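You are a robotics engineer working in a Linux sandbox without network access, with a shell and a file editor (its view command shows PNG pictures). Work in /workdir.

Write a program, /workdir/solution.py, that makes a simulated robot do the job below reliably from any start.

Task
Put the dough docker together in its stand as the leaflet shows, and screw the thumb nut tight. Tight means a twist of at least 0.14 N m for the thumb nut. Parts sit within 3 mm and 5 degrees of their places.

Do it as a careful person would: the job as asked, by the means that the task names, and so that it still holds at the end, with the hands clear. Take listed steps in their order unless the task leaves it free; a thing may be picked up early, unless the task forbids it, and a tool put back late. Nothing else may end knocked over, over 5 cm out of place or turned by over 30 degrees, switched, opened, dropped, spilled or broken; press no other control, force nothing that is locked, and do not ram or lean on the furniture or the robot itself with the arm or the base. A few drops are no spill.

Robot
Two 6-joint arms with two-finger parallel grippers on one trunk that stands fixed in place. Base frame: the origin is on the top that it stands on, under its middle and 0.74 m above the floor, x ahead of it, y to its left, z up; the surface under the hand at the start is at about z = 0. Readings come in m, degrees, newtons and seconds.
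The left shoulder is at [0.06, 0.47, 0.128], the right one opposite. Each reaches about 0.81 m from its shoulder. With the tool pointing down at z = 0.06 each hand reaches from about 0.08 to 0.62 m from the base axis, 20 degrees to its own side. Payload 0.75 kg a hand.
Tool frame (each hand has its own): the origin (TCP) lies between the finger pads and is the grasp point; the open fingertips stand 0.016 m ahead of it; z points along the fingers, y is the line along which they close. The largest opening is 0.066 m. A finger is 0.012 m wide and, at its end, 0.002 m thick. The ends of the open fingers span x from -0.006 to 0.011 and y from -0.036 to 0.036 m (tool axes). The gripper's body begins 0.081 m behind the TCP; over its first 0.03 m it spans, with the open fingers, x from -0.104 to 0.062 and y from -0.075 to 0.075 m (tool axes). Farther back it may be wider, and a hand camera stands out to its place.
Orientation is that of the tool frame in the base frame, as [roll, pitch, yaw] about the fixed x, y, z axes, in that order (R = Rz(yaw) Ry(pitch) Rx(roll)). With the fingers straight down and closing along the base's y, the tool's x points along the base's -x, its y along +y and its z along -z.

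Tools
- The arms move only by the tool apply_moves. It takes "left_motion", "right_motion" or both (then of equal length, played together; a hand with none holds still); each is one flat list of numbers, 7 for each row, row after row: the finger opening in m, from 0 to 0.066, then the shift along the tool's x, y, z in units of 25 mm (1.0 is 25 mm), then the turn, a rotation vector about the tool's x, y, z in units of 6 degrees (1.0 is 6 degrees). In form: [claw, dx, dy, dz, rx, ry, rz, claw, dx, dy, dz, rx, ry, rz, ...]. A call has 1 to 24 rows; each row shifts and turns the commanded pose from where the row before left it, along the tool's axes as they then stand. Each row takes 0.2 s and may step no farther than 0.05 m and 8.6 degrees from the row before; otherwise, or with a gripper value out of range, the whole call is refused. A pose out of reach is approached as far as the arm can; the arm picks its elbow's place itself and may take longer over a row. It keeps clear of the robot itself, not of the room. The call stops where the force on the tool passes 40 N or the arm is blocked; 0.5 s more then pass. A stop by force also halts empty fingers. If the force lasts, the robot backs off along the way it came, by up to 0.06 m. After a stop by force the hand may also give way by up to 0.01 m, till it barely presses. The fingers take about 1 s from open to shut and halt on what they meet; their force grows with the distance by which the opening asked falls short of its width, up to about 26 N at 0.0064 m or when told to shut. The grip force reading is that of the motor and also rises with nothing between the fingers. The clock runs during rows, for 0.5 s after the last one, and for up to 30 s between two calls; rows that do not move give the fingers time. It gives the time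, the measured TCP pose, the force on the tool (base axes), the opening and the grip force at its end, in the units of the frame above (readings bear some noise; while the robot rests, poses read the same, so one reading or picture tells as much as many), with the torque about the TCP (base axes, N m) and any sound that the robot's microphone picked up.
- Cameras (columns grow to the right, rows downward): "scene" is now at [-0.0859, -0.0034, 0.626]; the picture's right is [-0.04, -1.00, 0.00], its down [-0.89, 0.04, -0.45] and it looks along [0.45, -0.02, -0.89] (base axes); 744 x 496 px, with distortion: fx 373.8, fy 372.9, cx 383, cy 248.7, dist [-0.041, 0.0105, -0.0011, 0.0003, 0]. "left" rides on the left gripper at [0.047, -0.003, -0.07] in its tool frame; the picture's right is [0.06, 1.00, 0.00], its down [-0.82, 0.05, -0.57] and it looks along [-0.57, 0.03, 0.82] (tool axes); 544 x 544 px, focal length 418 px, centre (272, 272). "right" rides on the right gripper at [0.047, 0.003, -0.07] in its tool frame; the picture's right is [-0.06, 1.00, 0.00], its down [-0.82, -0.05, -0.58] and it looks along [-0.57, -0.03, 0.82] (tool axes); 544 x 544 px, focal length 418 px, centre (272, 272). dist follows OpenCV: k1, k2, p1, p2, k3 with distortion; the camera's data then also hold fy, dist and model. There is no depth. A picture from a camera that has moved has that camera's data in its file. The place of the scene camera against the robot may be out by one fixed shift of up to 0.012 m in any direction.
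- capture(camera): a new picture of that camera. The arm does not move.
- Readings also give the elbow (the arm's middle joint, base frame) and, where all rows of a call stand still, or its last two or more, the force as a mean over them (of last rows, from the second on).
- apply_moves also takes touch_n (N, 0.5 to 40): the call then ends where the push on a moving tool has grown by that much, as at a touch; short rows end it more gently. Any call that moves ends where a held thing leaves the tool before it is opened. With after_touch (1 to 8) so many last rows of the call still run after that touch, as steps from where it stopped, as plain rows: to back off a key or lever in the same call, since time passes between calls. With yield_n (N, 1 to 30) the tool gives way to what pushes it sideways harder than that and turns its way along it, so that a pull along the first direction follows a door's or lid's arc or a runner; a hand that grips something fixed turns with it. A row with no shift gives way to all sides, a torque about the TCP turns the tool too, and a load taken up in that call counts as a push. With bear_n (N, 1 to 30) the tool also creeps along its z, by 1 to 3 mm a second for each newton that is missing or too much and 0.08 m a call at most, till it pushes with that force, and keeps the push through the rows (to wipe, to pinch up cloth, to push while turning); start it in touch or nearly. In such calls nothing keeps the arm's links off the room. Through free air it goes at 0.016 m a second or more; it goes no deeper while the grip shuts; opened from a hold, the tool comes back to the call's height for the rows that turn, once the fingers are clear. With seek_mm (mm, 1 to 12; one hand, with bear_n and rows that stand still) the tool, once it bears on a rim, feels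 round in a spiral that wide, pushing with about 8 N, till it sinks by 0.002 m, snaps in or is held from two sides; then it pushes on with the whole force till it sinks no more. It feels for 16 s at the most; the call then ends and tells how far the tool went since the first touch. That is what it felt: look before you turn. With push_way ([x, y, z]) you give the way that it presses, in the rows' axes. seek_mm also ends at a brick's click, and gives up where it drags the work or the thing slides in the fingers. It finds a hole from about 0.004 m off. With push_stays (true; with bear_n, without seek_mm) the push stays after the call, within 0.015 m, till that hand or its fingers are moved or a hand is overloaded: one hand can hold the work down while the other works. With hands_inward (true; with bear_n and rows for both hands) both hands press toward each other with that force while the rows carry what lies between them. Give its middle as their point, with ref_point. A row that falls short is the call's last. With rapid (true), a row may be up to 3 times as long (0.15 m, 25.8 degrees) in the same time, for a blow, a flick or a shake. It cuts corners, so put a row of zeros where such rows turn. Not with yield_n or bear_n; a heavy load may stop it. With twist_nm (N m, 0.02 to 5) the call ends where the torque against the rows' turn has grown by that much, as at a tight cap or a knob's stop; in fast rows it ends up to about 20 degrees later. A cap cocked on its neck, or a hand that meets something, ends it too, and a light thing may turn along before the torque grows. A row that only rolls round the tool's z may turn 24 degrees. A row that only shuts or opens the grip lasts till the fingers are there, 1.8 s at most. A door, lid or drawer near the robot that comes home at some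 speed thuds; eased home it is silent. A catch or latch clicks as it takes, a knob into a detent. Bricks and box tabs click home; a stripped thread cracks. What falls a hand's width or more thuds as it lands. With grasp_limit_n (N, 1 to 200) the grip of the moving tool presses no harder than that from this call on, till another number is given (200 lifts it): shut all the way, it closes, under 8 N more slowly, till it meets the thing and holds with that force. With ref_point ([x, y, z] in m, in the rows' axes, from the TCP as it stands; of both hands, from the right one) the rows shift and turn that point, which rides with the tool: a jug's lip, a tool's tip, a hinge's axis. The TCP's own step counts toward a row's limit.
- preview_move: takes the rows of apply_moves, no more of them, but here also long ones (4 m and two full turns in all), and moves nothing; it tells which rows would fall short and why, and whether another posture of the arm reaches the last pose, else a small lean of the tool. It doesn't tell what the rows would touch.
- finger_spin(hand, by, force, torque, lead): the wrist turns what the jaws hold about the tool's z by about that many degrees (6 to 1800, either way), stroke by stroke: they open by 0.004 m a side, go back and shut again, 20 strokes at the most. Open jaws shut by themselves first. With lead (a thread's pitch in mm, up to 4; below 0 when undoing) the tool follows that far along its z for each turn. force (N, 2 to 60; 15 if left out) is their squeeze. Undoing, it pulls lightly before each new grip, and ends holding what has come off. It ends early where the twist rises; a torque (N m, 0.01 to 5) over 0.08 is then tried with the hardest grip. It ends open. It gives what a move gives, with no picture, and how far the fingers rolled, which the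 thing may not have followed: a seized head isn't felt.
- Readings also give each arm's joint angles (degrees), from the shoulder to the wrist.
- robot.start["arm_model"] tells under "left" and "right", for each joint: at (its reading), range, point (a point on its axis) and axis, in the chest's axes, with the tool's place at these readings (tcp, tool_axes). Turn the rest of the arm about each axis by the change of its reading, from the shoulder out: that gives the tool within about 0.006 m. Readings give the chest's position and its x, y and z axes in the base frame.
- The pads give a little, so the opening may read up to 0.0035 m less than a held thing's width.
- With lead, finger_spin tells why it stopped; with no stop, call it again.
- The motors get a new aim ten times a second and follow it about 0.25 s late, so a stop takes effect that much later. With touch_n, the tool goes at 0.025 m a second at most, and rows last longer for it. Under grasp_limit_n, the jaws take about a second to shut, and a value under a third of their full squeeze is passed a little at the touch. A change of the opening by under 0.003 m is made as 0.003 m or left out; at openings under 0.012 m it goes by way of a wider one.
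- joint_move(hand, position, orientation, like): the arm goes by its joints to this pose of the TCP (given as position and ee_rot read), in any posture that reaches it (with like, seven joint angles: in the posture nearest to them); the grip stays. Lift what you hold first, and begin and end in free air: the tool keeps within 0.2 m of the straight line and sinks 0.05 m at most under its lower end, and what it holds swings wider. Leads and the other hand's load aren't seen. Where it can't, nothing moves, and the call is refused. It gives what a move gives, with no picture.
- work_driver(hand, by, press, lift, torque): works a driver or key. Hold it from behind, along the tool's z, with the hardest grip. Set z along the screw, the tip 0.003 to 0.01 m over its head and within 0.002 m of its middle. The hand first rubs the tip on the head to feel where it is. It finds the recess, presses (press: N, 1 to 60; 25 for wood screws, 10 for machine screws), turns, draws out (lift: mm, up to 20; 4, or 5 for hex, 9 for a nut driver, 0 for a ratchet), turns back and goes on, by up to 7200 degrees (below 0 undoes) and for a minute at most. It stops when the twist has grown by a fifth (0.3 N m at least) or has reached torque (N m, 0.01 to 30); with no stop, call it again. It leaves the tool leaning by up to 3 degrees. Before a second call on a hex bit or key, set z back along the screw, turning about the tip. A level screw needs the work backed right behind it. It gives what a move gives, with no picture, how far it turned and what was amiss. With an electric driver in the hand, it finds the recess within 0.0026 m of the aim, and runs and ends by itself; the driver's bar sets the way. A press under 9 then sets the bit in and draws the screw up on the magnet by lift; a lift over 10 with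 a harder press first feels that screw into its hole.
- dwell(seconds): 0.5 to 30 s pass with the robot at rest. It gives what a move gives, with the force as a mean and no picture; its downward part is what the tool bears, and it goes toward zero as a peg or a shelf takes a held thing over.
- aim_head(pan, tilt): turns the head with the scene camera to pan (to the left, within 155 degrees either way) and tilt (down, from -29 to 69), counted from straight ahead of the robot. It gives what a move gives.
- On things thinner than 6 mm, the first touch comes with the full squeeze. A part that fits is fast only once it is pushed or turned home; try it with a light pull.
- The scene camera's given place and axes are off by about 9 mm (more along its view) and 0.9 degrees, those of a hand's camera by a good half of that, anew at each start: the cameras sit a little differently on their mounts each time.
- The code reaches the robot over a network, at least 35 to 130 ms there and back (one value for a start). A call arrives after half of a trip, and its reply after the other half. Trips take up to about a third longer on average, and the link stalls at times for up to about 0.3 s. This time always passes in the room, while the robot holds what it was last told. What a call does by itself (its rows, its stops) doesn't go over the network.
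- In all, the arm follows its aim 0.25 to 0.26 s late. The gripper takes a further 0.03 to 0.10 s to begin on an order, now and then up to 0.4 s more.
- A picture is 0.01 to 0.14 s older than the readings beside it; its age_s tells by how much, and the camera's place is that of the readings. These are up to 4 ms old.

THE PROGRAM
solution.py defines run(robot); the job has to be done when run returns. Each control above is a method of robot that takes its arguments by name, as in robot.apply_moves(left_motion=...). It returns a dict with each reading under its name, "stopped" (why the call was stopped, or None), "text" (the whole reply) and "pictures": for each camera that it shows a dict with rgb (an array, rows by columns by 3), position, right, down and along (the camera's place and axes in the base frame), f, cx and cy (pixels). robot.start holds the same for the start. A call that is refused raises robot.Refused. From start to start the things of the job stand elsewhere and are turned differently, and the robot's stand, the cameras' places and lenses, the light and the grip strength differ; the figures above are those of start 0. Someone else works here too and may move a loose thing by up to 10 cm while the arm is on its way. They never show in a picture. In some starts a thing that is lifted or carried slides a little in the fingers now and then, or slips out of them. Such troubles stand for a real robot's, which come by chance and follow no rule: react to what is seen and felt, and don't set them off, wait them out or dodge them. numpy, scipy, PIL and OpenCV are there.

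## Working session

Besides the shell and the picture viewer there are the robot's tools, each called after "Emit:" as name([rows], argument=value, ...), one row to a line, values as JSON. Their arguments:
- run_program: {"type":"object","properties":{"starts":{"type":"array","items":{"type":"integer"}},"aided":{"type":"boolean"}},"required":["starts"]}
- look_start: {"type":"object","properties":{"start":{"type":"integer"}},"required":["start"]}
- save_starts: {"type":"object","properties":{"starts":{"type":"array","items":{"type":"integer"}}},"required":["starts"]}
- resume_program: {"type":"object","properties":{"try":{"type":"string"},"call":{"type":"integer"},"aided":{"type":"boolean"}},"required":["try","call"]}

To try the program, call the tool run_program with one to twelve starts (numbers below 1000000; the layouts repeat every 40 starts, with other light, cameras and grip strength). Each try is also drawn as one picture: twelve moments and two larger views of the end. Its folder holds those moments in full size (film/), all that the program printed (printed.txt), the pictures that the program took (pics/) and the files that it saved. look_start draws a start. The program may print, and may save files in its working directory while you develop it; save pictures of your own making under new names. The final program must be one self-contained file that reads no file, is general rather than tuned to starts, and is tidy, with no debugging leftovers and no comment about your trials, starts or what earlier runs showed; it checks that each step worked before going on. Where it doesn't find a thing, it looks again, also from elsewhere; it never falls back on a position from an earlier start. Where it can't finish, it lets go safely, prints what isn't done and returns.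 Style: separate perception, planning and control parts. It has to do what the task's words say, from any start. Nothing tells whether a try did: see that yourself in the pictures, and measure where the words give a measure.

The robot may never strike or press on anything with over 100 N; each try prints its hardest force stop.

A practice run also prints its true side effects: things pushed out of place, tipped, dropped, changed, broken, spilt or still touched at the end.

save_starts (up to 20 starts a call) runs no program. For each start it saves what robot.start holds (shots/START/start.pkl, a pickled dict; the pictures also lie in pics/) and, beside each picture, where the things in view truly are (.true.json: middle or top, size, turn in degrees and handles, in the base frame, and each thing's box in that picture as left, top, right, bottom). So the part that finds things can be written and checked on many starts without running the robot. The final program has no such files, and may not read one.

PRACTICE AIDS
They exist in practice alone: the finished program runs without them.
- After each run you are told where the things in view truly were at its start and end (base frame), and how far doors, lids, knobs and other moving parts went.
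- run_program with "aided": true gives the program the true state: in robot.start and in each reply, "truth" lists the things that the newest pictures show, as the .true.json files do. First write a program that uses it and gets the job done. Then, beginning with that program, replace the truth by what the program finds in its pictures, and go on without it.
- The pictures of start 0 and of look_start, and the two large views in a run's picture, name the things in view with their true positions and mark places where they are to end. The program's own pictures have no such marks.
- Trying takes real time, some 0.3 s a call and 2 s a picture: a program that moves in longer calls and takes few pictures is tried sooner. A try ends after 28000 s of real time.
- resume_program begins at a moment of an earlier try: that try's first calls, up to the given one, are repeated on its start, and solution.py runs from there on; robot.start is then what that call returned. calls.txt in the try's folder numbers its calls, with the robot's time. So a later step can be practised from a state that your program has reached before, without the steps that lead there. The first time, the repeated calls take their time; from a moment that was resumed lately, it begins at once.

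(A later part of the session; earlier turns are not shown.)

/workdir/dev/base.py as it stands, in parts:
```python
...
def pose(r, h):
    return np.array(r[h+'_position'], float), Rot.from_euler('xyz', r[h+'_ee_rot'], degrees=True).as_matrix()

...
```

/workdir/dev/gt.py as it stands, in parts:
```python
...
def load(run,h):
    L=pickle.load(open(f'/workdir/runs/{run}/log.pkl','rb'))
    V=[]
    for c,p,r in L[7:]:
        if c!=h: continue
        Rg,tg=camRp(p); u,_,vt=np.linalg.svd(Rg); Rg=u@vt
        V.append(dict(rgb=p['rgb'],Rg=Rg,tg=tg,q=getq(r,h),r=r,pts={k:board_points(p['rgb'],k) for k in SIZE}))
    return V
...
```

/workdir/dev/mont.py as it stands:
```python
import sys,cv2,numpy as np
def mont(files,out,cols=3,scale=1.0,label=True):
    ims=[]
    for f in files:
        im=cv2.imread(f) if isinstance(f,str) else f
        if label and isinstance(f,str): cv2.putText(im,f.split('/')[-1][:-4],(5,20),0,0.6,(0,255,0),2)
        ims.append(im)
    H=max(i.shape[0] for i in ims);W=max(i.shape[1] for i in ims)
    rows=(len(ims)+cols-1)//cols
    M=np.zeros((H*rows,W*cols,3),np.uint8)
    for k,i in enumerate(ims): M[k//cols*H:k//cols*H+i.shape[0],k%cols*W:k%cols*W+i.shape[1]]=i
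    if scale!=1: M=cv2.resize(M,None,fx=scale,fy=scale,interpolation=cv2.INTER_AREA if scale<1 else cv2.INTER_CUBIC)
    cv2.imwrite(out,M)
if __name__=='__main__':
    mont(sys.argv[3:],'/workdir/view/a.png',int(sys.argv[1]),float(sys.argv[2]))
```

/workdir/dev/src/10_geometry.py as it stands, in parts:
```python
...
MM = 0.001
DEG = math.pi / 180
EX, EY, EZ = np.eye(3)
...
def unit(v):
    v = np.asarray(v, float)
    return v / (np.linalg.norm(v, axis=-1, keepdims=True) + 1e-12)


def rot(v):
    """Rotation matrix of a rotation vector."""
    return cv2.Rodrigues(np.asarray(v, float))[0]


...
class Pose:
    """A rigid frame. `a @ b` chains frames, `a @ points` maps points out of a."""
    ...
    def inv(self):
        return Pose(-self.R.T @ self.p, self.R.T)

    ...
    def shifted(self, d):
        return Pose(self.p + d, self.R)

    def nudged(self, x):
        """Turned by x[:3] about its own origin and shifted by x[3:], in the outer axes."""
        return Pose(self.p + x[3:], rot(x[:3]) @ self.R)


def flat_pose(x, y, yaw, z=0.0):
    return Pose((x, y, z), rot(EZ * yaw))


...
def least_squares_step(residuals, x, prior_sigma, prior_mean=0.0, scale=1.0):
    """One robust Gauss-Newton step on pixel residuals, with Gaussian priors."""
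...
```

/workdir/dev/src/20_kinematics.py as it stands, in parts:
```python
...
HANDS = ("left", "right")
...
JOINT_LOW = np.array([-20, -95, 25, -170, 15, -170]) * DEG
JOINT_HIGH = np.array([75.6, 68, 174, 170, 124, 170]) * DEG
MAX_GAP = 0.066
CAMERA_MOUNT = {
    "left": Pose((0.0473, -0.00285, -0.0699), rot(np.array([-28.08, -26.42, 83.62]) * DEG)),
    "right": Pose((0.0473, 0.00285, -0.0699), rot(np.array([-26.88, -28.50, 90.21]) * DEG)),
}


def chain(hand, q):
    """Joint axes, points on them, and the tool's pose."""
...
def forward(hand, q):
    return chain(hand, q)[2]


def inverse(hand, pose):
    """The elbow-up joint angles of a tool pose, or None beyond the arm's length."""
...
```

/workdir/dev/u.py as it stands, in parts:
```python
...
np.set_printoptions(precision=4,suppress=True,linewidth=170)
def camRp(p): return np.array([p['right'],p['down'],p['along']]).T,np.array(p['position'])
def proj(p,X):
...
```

View /workdir/view/a.png

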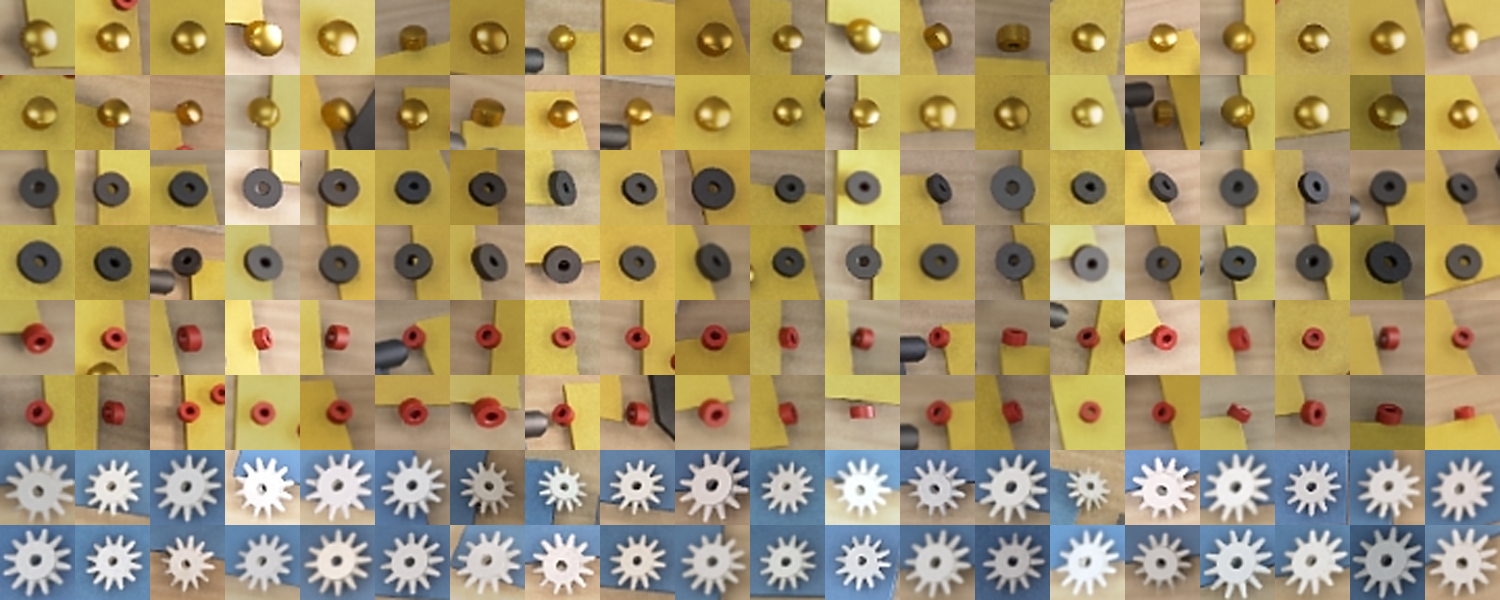

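```bash
cd /workdir && python3 - <<'EOF'
s=open('dev/src/20_kinematics.py').read()
s=s.replace('''"left": Pose((0.0473, -0.00285, -0.0699), rot(np.array([-28.08, -26.42, 83.62]) * DEG)),
    "right": Pose((0.0473, 0.00285, -0.0699), rot(np.array([-26.88, -28.50, 90.21]) * DEG)),
}
''','''"left": Pose((0.0473, -0.0028, -0.07), rot(np.array([-28.10, -26.45, 83.63]) * DEG)),
    "right": Pose((0.0473, 0.0028, -0.07), rot(np.array([-26.89, -28.53, 90.22]) * DEG)),
}
# A finger's outline as its hand camera sees it; y counts outwards from half the opening.
FINGER_OUTLINE = np.array([[13.98, 12.28, -8.0], [9.02, 0.41, 17.7], [-0.86, -0.08, 16.53],
                           [-16.07, 4.18, -25.0]]) * MM
''')
s=s.rstrip('\n')+'''


def gravity_torques(hand, q):
    """The moments of the arm's own weight about its joints, in N m."""
    axes, points, tool = chain(hand, q)
    shoulder, elbow, wrist = points[1:4]
    masses = ((0.8, 0.3 * shoulder + 0.7 * elbow, 2), (0.75, 0.4 * elbow + 0.6 * wrist, 3),
              (0.7, tool @ (-0.012, 0, -0.11), 6))
    torques = np.zeros(6)
    for mass, centre, joints in masses:
        lever = centre - points[:joints]
        torques[:joints] += 9.81 * mass * (axes[:joints, 1] * lever[:, 0] - axes[:joints, 0] * lever[:, 1])
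    return torques


class ArmModel:
    """Where a hand and its camera truly are at given motor angles.

    The errors are: six joint offsets, the camera's turn and shift on its mount,
    and how far four joints give per N m of the arm's weight.
    """

    SIGMA = np.r_[np.array([1.5, 1, 1, 3, 3, 3]) * DEG, [0.4 * DEG] * 3, [5 * MM] * 3,
                  np.array([0.3, 0.3, 1.0, 1.0]) * DEG]

    def __init__(self, hand, errors=None):
        self.hand = hand
        self.errors = np.zeros(len(self.SIGMA)) if errors is None else errors
        self.mount = CAMERA_MOUNT[hand].nudged(self.errors[6:12])

    def bend(self, q):
        return self.errors[:6] + np.r_[0, self.errors[12:16], 0] * gravity_torques(self.hand, q)

    def tool(self, q):
        return forward(self.hand, q + self.bend(q))

    def motors(self, pose):
        """The motor angles that put the tool at a pose, or None if they are out of range."""
        true = inverse(self.hand, pose)
        if true is None:
            return None
        q = true - self.bend(true - self.errors[:6])
        return q if np.all((q > JOINT_LOW) & (q < JOINT_HIGH)) else None


'''
open('dev/src/20_kinematics.py','w').write(s)
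EOF
cat > dev/src/40_views.py <<'EOF'
# =============================================================================
# Perception: pictures and edges
# =============================================================================

class View:
    """One picture as an ideal pinhole camera would have taken it."""

    def __init__(self, camera, picture, gap=MAX_GAP):
        self.camera, self.gap = camera, gap
        self.f, self.centre = picture["f"], np.array([picture["cx"], picture["cy"]])
        rgb = np.ascontiguousarray(picture["rgb"])
        if "dist" in picture:
            lens = np.array([[self.f, 0, picture["cx"]], [0, picture.get("fy", self.f), picture["cy"]], [0, 0, 1]])
            ideal = lens.copy()
            ideal[1, 1] = self.f
            rgb = cv2.undistort(rgb, lens, np.asarray(picture["dist"], float), None, ideal)
        self.image = cv2.GaussianBlur(rgb.astype(np.float32), (0, 0), 0.7)
        u, _, vt = np.linalg.svd(np.array([picture["right"], picture["down"], picture["along"]], float).T)
        self.given = self.pose = Pose(picture["position"], u @ vt)
        self.mount = CAMERA_MOUNT.get(camera)
        self.q = inverse(camera, self.given @ self.mount.inv) if self.mount else None

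    @property
    def tool(self):
        return self.pose @ self.mount.inv

    def pixels(self, in_camera):
        return self.centre + self.f * in_camera[..., :2] / np.maximum(in_camera[..., 2:], 1e-3)

    def project(self, points):
        return self.pixels(self.pose.inv @ points)

    def on_level(self, px, z):
        """Where the rays through pixels meet a level plane."""
        px = np.asarray(px, float)
        rays = np.concatenate([(px - self.centre) / self.f, np.ones(px.shape[:-1] + (1,))], -1) @ self.pose.R.T
        return self.pose.p + rays * (z - self.pose.p[2]) / np.minimum(rays[..., 2:], -1e-3)

    def in_frame(self, px, margin=3):
        return np.all((px > margin) & (px < np.array(self.image.shape[1::-1]) - 1 - margin), axis=-1)

    def sees(self, px, margin=3):
        """Which pixels lie in the frame and clear of the hand's own fingers."""
        clear = self.in_frame(px, margin)
        for side in (-1, 1) if self.mount else ():
            corners = self.pixels(self.mount.inv @ finger_corners(side, self.gap))
            behind = True
            for a, b in zip(corners, corners[1:]):
                along = unit(b - a)
                behind = behind & (side * ((px - a) @ (along[1], -along[0])) > -margin)
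            clear = clear & ~behind
        return clear


def finger_corners(side, gap):
    return (FINGER_OUTLINE + (0, gap / 2, 0)) * (1, side, 1)


def sample(image, px):
    """Bilinear samples of an image at an array of pixel positions."""
    flat = px.reshape(-1, 2).astype(np.float32)
    rows = np.resize(flat, (len(flat) // 1024 + 1, 1024, 2)) if len(flat) else np.zeros((1, 1, 2), np.float32)
    values = cv2.remap(image, rows, None, cv2.INTER_LINEAR, borderMode=cv2.BORDER_REPLICATE)
    return values.reshape((-1,) + image.shape[2:])[:len(flat)].reshape(px.shape[:-1] + image.shape[2:])


def edge_normals(view, placed, points, tangents):
    """Pixels of outline points and the picture's normals to the right of their tangents."""
    px = view.pixels(placed @ points)
    along = unit(view.pixels(placed @ (points + tangents * 1e-5)) - px)
    return px, np.stack([-along[..., 1], along[..., 0]], -1)


def find_edges(image, px, normals, reach):
    """The steepest step near each pixel along its normal, and how steep it is.

    In a one-channel image only falling steps count, in a colour image any.
    """
    steps = np.arange(-reach - 1, reach + 1.01, 0.5)
    profile = sample(image, px[:, None] + normals[:, None] * steps[:, None])
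    fall = profile[:, :-2] - profile[:, 2:]
    fall = np.linalg.norm(fall, axis=2) if fall.ndim == 3 else fall
    steps = steps[1:-1]
    best = 1 + np.argmax((fall * (1 - 0.5 * (steps / (reach + 1)) ** 2))[:, 1:-1], axis=1)
    before, peak, after = (fall[np.arange(len(px)), best + k] for k in (-1, 0, 1))
    shift = np.clip(0.5 * (before - after) / np.minimum(before - 2 * peak + after, -1e-6), -1, 1)
    return px + normals * (steps[best] + 0.5 * shift)[:, None], peak


def polyline(corners, spacing):
    """Points and tangents along straight edges, keeping off their ends."""
    points, tangents = [], []
    for a, b in corners:
        count = max(4, int(np.linalg.norm(b - a) / spacing))
        points.append(a + (np.arange(1, count + 1) / (count + 1))[:, None] * (b - a))
        tangents.append(np.tile(unit(b - a), (count, 1)))
    return np.vstack(points), np.vstack(tangents)


EOF
cat > dev/src/30_things.py <<'EOF'
# =============================================================================
# The things of the job
# =============================================================================

BOARD_HEIGHT = 0.008
SLABS = {"blue": (0.27, 0.19, BOARD_HEIGHT), "yellow": (0.27, 0.15, BOARD_HEIGHT), "stand": (0.09, 0.22, 0.008)}
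LEAFLET_WIDTH, LEAFLET_RUN, LEAFLET_HEIGHT, LEAFLET_DEPTH = 0.42, 0.1, 0.265, 0.2


EOF
cat > dev/src/45_survey.py <<'EOF'
# =============================================================================
# Perception: the fixtures, and the robot's own errors measured against them
# =============================================================================

# Weights on red, green and blue under which each fixture is brighter than the table.
TINTS = {"blue": (-1, 0, 1), "yellow": (0.3, 0.7, -1), "stand": (-1, 0, 0.7), "leaflet": (-1, 0, 1.2),
         "fingers": (-0.4, -0.4, -0.4)}
BODIES = ("blue", "yellow", "stand", "leaflet")


def tinted(view, name):
    return view.image @ np.array(TINTS[name], np.float32)


def body_outline(name, eye):
    """A fixture's outline in its own frame, running anticlockwise as the eye sees it."""
    if name == "leaflet":
        half, top = LEAFLET_WIDTH / 2, 0.6 * np.array([LEAFLET_RUN, 0, LEAFLET_HEIGHT])
        corners = np.array([top + half * EY, half * EY, -half * EY, top - half * EY])
        return polyline(zip(corners, corners[1:]), 0.008)
    length, width, height = SLABS[name]
    corners = np.array([[1, 1, 0], [-1, 1, 0], [-1, -1, 0], [1, -1, 0], [1, 1, 0]]) * (length / 2, width / 2, 0)
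    edges = []
    for a, b in zip(corners, corners[1:]):
        lift = EZ * (0 if np.cross(b - a, EZ) @ (eye - a) > 0 else height)
        edges.append((a + lift, b + lift))
    return polyline(edges, 0.005)


def fingers_outline(gap):
    left, right = finger_corners(-1, gap)[::-1], finger_corners(1, gap)
    return polyline(list(zip(left, left[1:])) + list(zip(right, right[1:])), 0.0015)


def outline_contrast(view, image, frames, outline, offset, cap):
    """For each trial frame (in the camera's axes), how clearly the image falls across an outline."""
    scores = []
    for frame in frames:
        px, normals = edge_normals(view, frame, *outline)
        step = sample(image, px - offset * normals) - sample(image, px + offset * normals)
        scores.append(np.mean(np.clip(step, -cap / 3, cap) * view.in_frame(px)))
    return np.array(scores)


def search_body(view, name, xs, ys, yaws):
    """The best place for a fixture on a grid, and its score from 0 to 1."""
    places = np.array(list(itertools.product(xs, ys, yaws)))
    outline = body_outline(name, flat_pose(*places.mean(0)).inv @ view.pose.p)
    image = cv2.GaussianBlur(tinted(view, name), (0, 0), 1.5)
    scores = outline_contrast(view, image, [view.pose.inv @ flat_pose(*p) for p in places], outline, 4, 25)
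    return places[scores.argmax()], scores.max() / 25


def find_fixtures(view):
    """Rough places (x, y, yaw) of the boards, the stand and the leaflet; None if one is missing."""
    red, green, blue = np.moveaxis(view.image + 4, 2, 0)
    masks = {"blue": blue > 1.25 * red, "yellow": (green > 1.45 * blue) & (red < 1.35 * green)}
    places = {}
    span = np.arange(-1, 1.01, 0.25)
    for name, mask in masks.items():
        rows, columns = np.nonzero(cv2.erode(mask.astype(np.uint8), np.ones((5, 5))))
        spots = view.on_level(np.c_[columns, rows], BOARD_HEIGHT)
        spots = spots[(np.abs(spots[:, 0] - 0.15) < 0.3) & (np.abs(spots[:, 1]) < 0.45)]
        if len(spots) < 500:
            return None
        x, y = np.median(spots[:, :2], axis=0)
        places[name], _ = search_body(view, name, x + 0.024 * span, y + 0.024 * span, np.arange(-21, 22, 3) * DEG)
    x, y = (places["blue"][:2] + places["yellow"][:2]) / 2
    places["stand"], stand_score = search_body(view, "stand", x + np.arange(-0.06, 0.12, 0.006),
                                               y + np.arange(-0.05, 0.05, 0.008), np.arange(-15, 16, 3) * DEG)
    places["leaflet"], _ = search_body(view, "leaflet", places["stand"][0] + np.arange(0.07, 0.2, 0.008),
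                                       y + np.arange(-0.17, 0.17, 0.01), np.arange(-12, 13, 2) * DEG)
    return places if stand_score > 0.3 else None


def find_mount(views):
    """The camera's shift on its mount, from where the open fingers show in its pictures."""
    view = views[0]
    image = np.min([tinted(v, "fingers") for v in views], axis=0)
    steps = np.arange(-14, 14.1, 2) * MM
    shifts = np.array(list(itertools.product(steps, steps, steps[::2])))
    frames = [CAMERA_MOUNT[view.camera].shifted(shift).inv for shift in shifts]
    return shifts[outline_contrast(view, image, frames, fingers_outline(view.gap), 6, 40).argmax()]


class Survey:
    """The true poses of all cameras and the places of the fixtures, fitted together."""

    SCENE_SIGMA = np.r_[[0.9 * DEG] * 3, [9 * MM] * 3]

    def __init__(self, places):
        self.arms = {hand: ArmModel(hand) for hand in HANDS}
        self.scene_error = np.zeros(6)
        self.places = places

    def frame(self, name):
        return flat_pose(*self.places[name])

    def locate(self, view):
        """Give a view its true camera pose."""
        if view.camera == "scene":
            view.pose = view.given.nudged(self.scene_error)
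        else:
            arm = self.arms[view.camera]
            view.mount, view.pose = arm.mount, arm.tool(view.q) @ arm.mount
        return view

    def _pack(self):
        return np.concatenate([self.arms[h].errors for h in HANDS] + [self.scene_error]
                              + [self.places[b] for b in BODIES])

    def _unpack(self, x):
        size = len(ArmModel.SIGMA)
        self.arms = {hand: ArmModel(hand, x[k * size:(k + 1) * size]) for k, hand in enumerate(HANDS)}
        self.scene_error = x[2 * size:2 * size + 6]
        self.places = dict(zip(BODIES, x[2 * size + 6:].reshape(-1, 3)))

    def _in_camera(self, view, name):
        return view.mount.inv if name == "fingers" else view.pose.inv @ self.frame(name)

    def _match(self, view, name, reach):
        """Outline points of a body, the edges found for them and their normals."""
        frame = self._in_camera(view, name)
        points, tangents = fingers_outline(view.gap) if name == "fingers" else body_outline(name, frame.inv.p)
        px, normals = edge_normals(view, frame, points, tangents)
        keep = view.in_frame(px) if name == "fingers" else view.sees(px, 5) & ((frame @ points)[:, 2] > 0.03)
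        if keep.sum() < 8:
            return None
        found, strength = find_edges(tinted(view, name), px[keep], normals[keep], reach)
        strong = strength > max(4, 0.4 * np.percentile(strength, 70))
        return view, name, points[keep][strong], found[strong], normals[keep][strong]

    def fit(self, views, reaches):
        """Fit everything to the edges in the views; gives each hand's share of edges that agree."""
        sigma = np.r_[ArmModel.SIGMA, ArmModel.SIGMA, self.SCENE_SIGMA, np.tile([0.05, 0.05, 0.2], len(BODIES))]
        x = self._pack()
        mean = np.where(np.arange(len(x)) < len(x) - 3 * len(BODIES), 0, x)

        def residuals(trial):
            self._unpack(trial)
            for view in views:
                self.locate(view)
            return np.concatenate([np.sum((v.pixels(self._in_camera(v, name) @ points) - found) * normals, 1)
                                   for v, name, points, found, normals in matches])

        for reach in reaches:
            matches = []
            for view in map(self.locate, views):
                names = BODIES if view.camera == "scene" else BODIES[:3] + ("fingers",)
                limits = {name: min(reach, 10) if name == "fingers" or view.camera == "scene" else reach for name in names}
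                matches += filter(None, (self._match(view, name, limits[name]) for name in names))
            for _ in range(2):
                x = least_squares_step(residuals, x, sigma / 2, mean, scale=max(0.6, reach / 5))
            errors = residuals(x)
        cameras = np.concatenate([[view.camera] * len(points) for view, _, points, _, _ in matches])
        self.last = [(m[0], m[1], e) for m, e in zip(matches, np.split(errors, np.cumsum([len(m[2]) for m in matches])))]  # DEV
        return {hand: np.mean(np.abs(errors[cameras == hand]) < 1.5) for hand in HANDS if hand in cameras}

    def calibrate(self, views):
        for hand in HANDS:
            errors = np.zeros(len(ArmModel.SIGMA))
            errors[9:12] = find_mount([v for v in views if v.camera == hand])
            self.arms[hand] = ArmModel(hand, errors)
        return self.fit(views, (50, 40, 25, 15, 8, 5, 3, 3))


EOF
cat > dev/lib.py <<'EOF'
import glob,pickle,json,sys,time
sys.path.insert(0,'/workdir/dev')
_src=''.join(open(f).read() for f in sorted(glob.glob('/workdir/dev/src/*.py')))
open('/workdir/dev/_all.py','w').write(_src)
from _all import *
import _all
from mont import mont
np.set_printoptions(precision=4,suppress=True,linewidth=170)
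def bgr(v,g=1.0): return (255*(np.clip(v.image[:,:,::-1],0,255)/255)**g).astype(np.uint8).copy()
def dots(im,px,c=(0,255,0),k=1):
    for p in np.asarray(px).reshape(-1,2):
        if abs(p).max()<5000: cv2.circle(im,(int(((p[0]+0.5)*k-0.5)*16),int(((p[1]+0.5)*k-0.5)*16)),14,c,-1,cv2.LINE_AA,4)
def truth(s): return json.load(open(f'/workdir/shots/{s%40}/pics/000_scene.true.json'))['things']
def start(s): return pickle.load(open(f'/workdir/shots/{s}/start.pkl','rb'))
EOF
cat > dev/t_cal.py <<'EOF'
from lib import *
for run in ('007_start0','007_start9'):
    L=pickle.load(open(f'/workdir/runs/{run}/log.pkl','rb'))[6:]
    V=[View(c,p) for c,p,r in L]
    t=time.time();pl=find_fixtures(V[0]);print(pl,time.time()-t)
    S=Survey(pl);S.fit(V[:1],(6,3));print(S.places)
    t=time.time();print(S.calibrate(V),time.time()-t)
    for h in HANDS: e=S.arms[h].errors;print(h,(e[:9]/DEG).round(2),(e[9:12]/MM).round(1),(e[12:]/DEG).round(2))
    print(S.places,S.scene_error)
    for n in ('blue','yellow','stand','fingers','leaflet'): print(n,' '.join('%.1f'%np.median(np.abs(e)) for v,nn,e in S.last if nn==n and len(e)),'mean %.2f'%np.median(np.concatenate([e for v,nn,e in S.last if nn==n])))
    pickle.dump((S._pack(),),open(f'/workdir/runs/{run}/cal.pkl','wb'))
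    ims=[]
    for v in [V[0],V[17],V[37]]:
        im=bgr(v)
        for n in BODIES: dots(im,v.project(S.frame(n)@body_outline(n,S.frame(n).inv@v.pose.p)[0]))
        if v.mount: dots(im,v.pixels(v.mount.inv@fingers_outline(v.gap)[0]),(0,0,255))
        ims.append(im)
    cv2.imwrite('/workdir/view/a.png',np.hstack([cv2.copyMakeBorder(i,0,544-i.shape[0],0,0,0) for i in ims]))
EOF
cd dev && python3 t_cal.py
```

```text
{'blue': array([0.1019, 0.2397, 0.    ]), 'yellow': array([ 0.108 , -0.2386, -0.0524]), 'stand': array([ 0.1589, -0.0094,  0.    ]), 'leaflet': array([0.2849, 0.0306, 0.0349])} 1.1553370952606201
{'blue': array([ 0.1071,  0.2475, -0.01  ]), 'yellow': array([ 0.1066, -0.2397, -0.0304]), 'stand': array([ 0.1575, -0.0037, -0.    ]), 'leaflet': array([0.285 , 0.037 , 0.0366])}
{'left': np.float64(0.9266435986159169), 'right': np.float64(0.8896289248334919)} 7.877517461776733
left [ 0.15  0.74 -0.33 -0.09  0.29  2.42 -0.24 -0.7  -0.13] [ 2.5  0.7 -5.6] [-0.03 -0.08 -0.11 -0.14]
right [ 1.28  0.84  0.14 -4.39  0.45 -0.95 -0.13 -0.01 -0.53] [ 2.6 -7.5 -5.6] [-0.07 -0.17  0.18 -0.32]
{'blue': array([ 0.116 ,  0.2389, -0.0025]), 'yellow': array([ 0.1184, -0.2471, -0.0236]), 'stand': array([ 0.1658, -0.0113, -0.0029]), 'leaflet': array([0.295 , 0.0306, 0.0425])} [ 0.005  -0.0046  0.0054  0.0051 -0.0096  0.0113]
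blue 0.2 0.4 0.2 0.6 0.2 0.6 0.8 0.9 0.8 0.9 0.5 0.6 0.3 0.6 0.4 0.8 0.7 0.7 1.7 0.9 1.3 0.5 0.5 1.1 0.9 0.4 mean 0.30
yellow 0.4 1.7 0.5 0.4 0.3 0.4 0.5 0.6 0.9 0.9 0.5 0.4 0.8 0.6 0.5 0.4 0.3 1.1 1.4 1.4 2.1 mean 0.35
stand 0.5 2.6 1.2 1.0 1.1 0.6 0.8 1.0 2.1 0.9 0.3 0.4 0.8 0.6 0.7 0.8 0.8 2.0 0.7 1.1 0.5 0.7 0.3 0.5 1.8 0.4 0.3 0.7 1.8 2.8 1.3 0.7 mean -0.50
fingers 0.1 0.2 0.2 0.1 0.1 0.2 0.1 0.1 0.1 0.1 0.2 0.2 0.1 0.1 0.1 0.1 0.1 0.2 0.1 0.1 0.2 0.1 0.2 0.1 0.2 0.1 0.2 0.1 0.1 0.2 0.1 0.1 0.1 0.1 0.1 0.1 0.1 0.2 0.2 0.2 mean 0.04
leaflet 0.3 mean -0.01
{'blue': array([0.1657, 0.2193, 0.0524]), 'yellow': array([ 0.1751, -0.2454,  0.1047]), 'stand': array([ 0.2364, -0.023 ,  0.0524]), 'leaflet': array([ 0.3544, -0.013 , -0.0698])} 1.22214674949646
{'blue': array([0.1744, 0.2328, 0.0095]), 'yellow': array([ 0.1686, -0.2425,  0.1171]), 'stand': array([ 0.2286, -0.0181,  0.0096]), 'leaflet': array([ 0.3503, -0.0097, -0.0723])}
{'left': np.float64(0.8721988018637675), 'right': np.float64(0.9068524970963996)} 8.042465686798096
left [ 0.09  0.81 -0.03 -0.06 -1.36 -2.12  0.34 -0.31  0.05] [ 1.  -4.1 -4.7] [ 0.02 -0.22  0.14 -0.09]
right [ 0.6   0.05 -0.24 -2.36 -0.26  0.79  0.36 -0.25  0.25] [ 1.6 -6.8  0.3] [-0.01 -0.04  0.25 -0.1 ]
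{'blue': array([ 0.1726,  0.2386, -0.    ]), 'yellow': array([ 0.1612, -0.2339,  0.1046]), 'stand': array([ 0.2227, -0.0124, -0.0035]), 'leaflet': array([ 0.3455, -0.0049, -0.0861])} [ 0.0147  0.0081 -0.0104 -0.0084  0.0059  0.0126]
blue 0.2 0.3 0.5 0.7 1.4 2.0 0.4 1.0 1.4 0.7 0.5 0.4 0.3 0.6 1.1 1.2 1.0 0.4 1.9 0.2 0.6 0.7 0.3 0.5 0.4 0.2 mean 0.30
yellow 0.3 0.5 0.5 0.5 0.5 0.9 0.3 0.3 0.3 0.6 0.9 0.8 0.3 0.3 0.4 0.9 1.1 0.4 0.3 0.7 1.6 0.6 3.7 mean 0.32
stand 0.4 1.8 0.2 1.7 0.9 0.9 2.0 1.1 2.0 1.1 2.3 0.7 0.5 0.3 0.3 0.3 1.2 0.6 2.7 2.3 2.5 1.0 1.4 0.7 1.6 0.8 2.0 0.9 0.4 1.5 0.8 0.4 0.4 0.6 mean -0.46
fingers 0.2 0.1 0.1 0.1 0.1 0.1 0.1 0.1 0.1 0.2 0.1 0.1 0.2 0.2 0.1 0.1 0.1 0.1 0.2 0.1 0.2 0.2 0.2 0.2 0.1 0.1 0.1 0.2 0.2 0.2 0.2 0.2 0.2 0.2 0.2 0.1 0.2 0.2 0.2 0.2 mean 0.02
leaflet 0.2 mean 0.02
```

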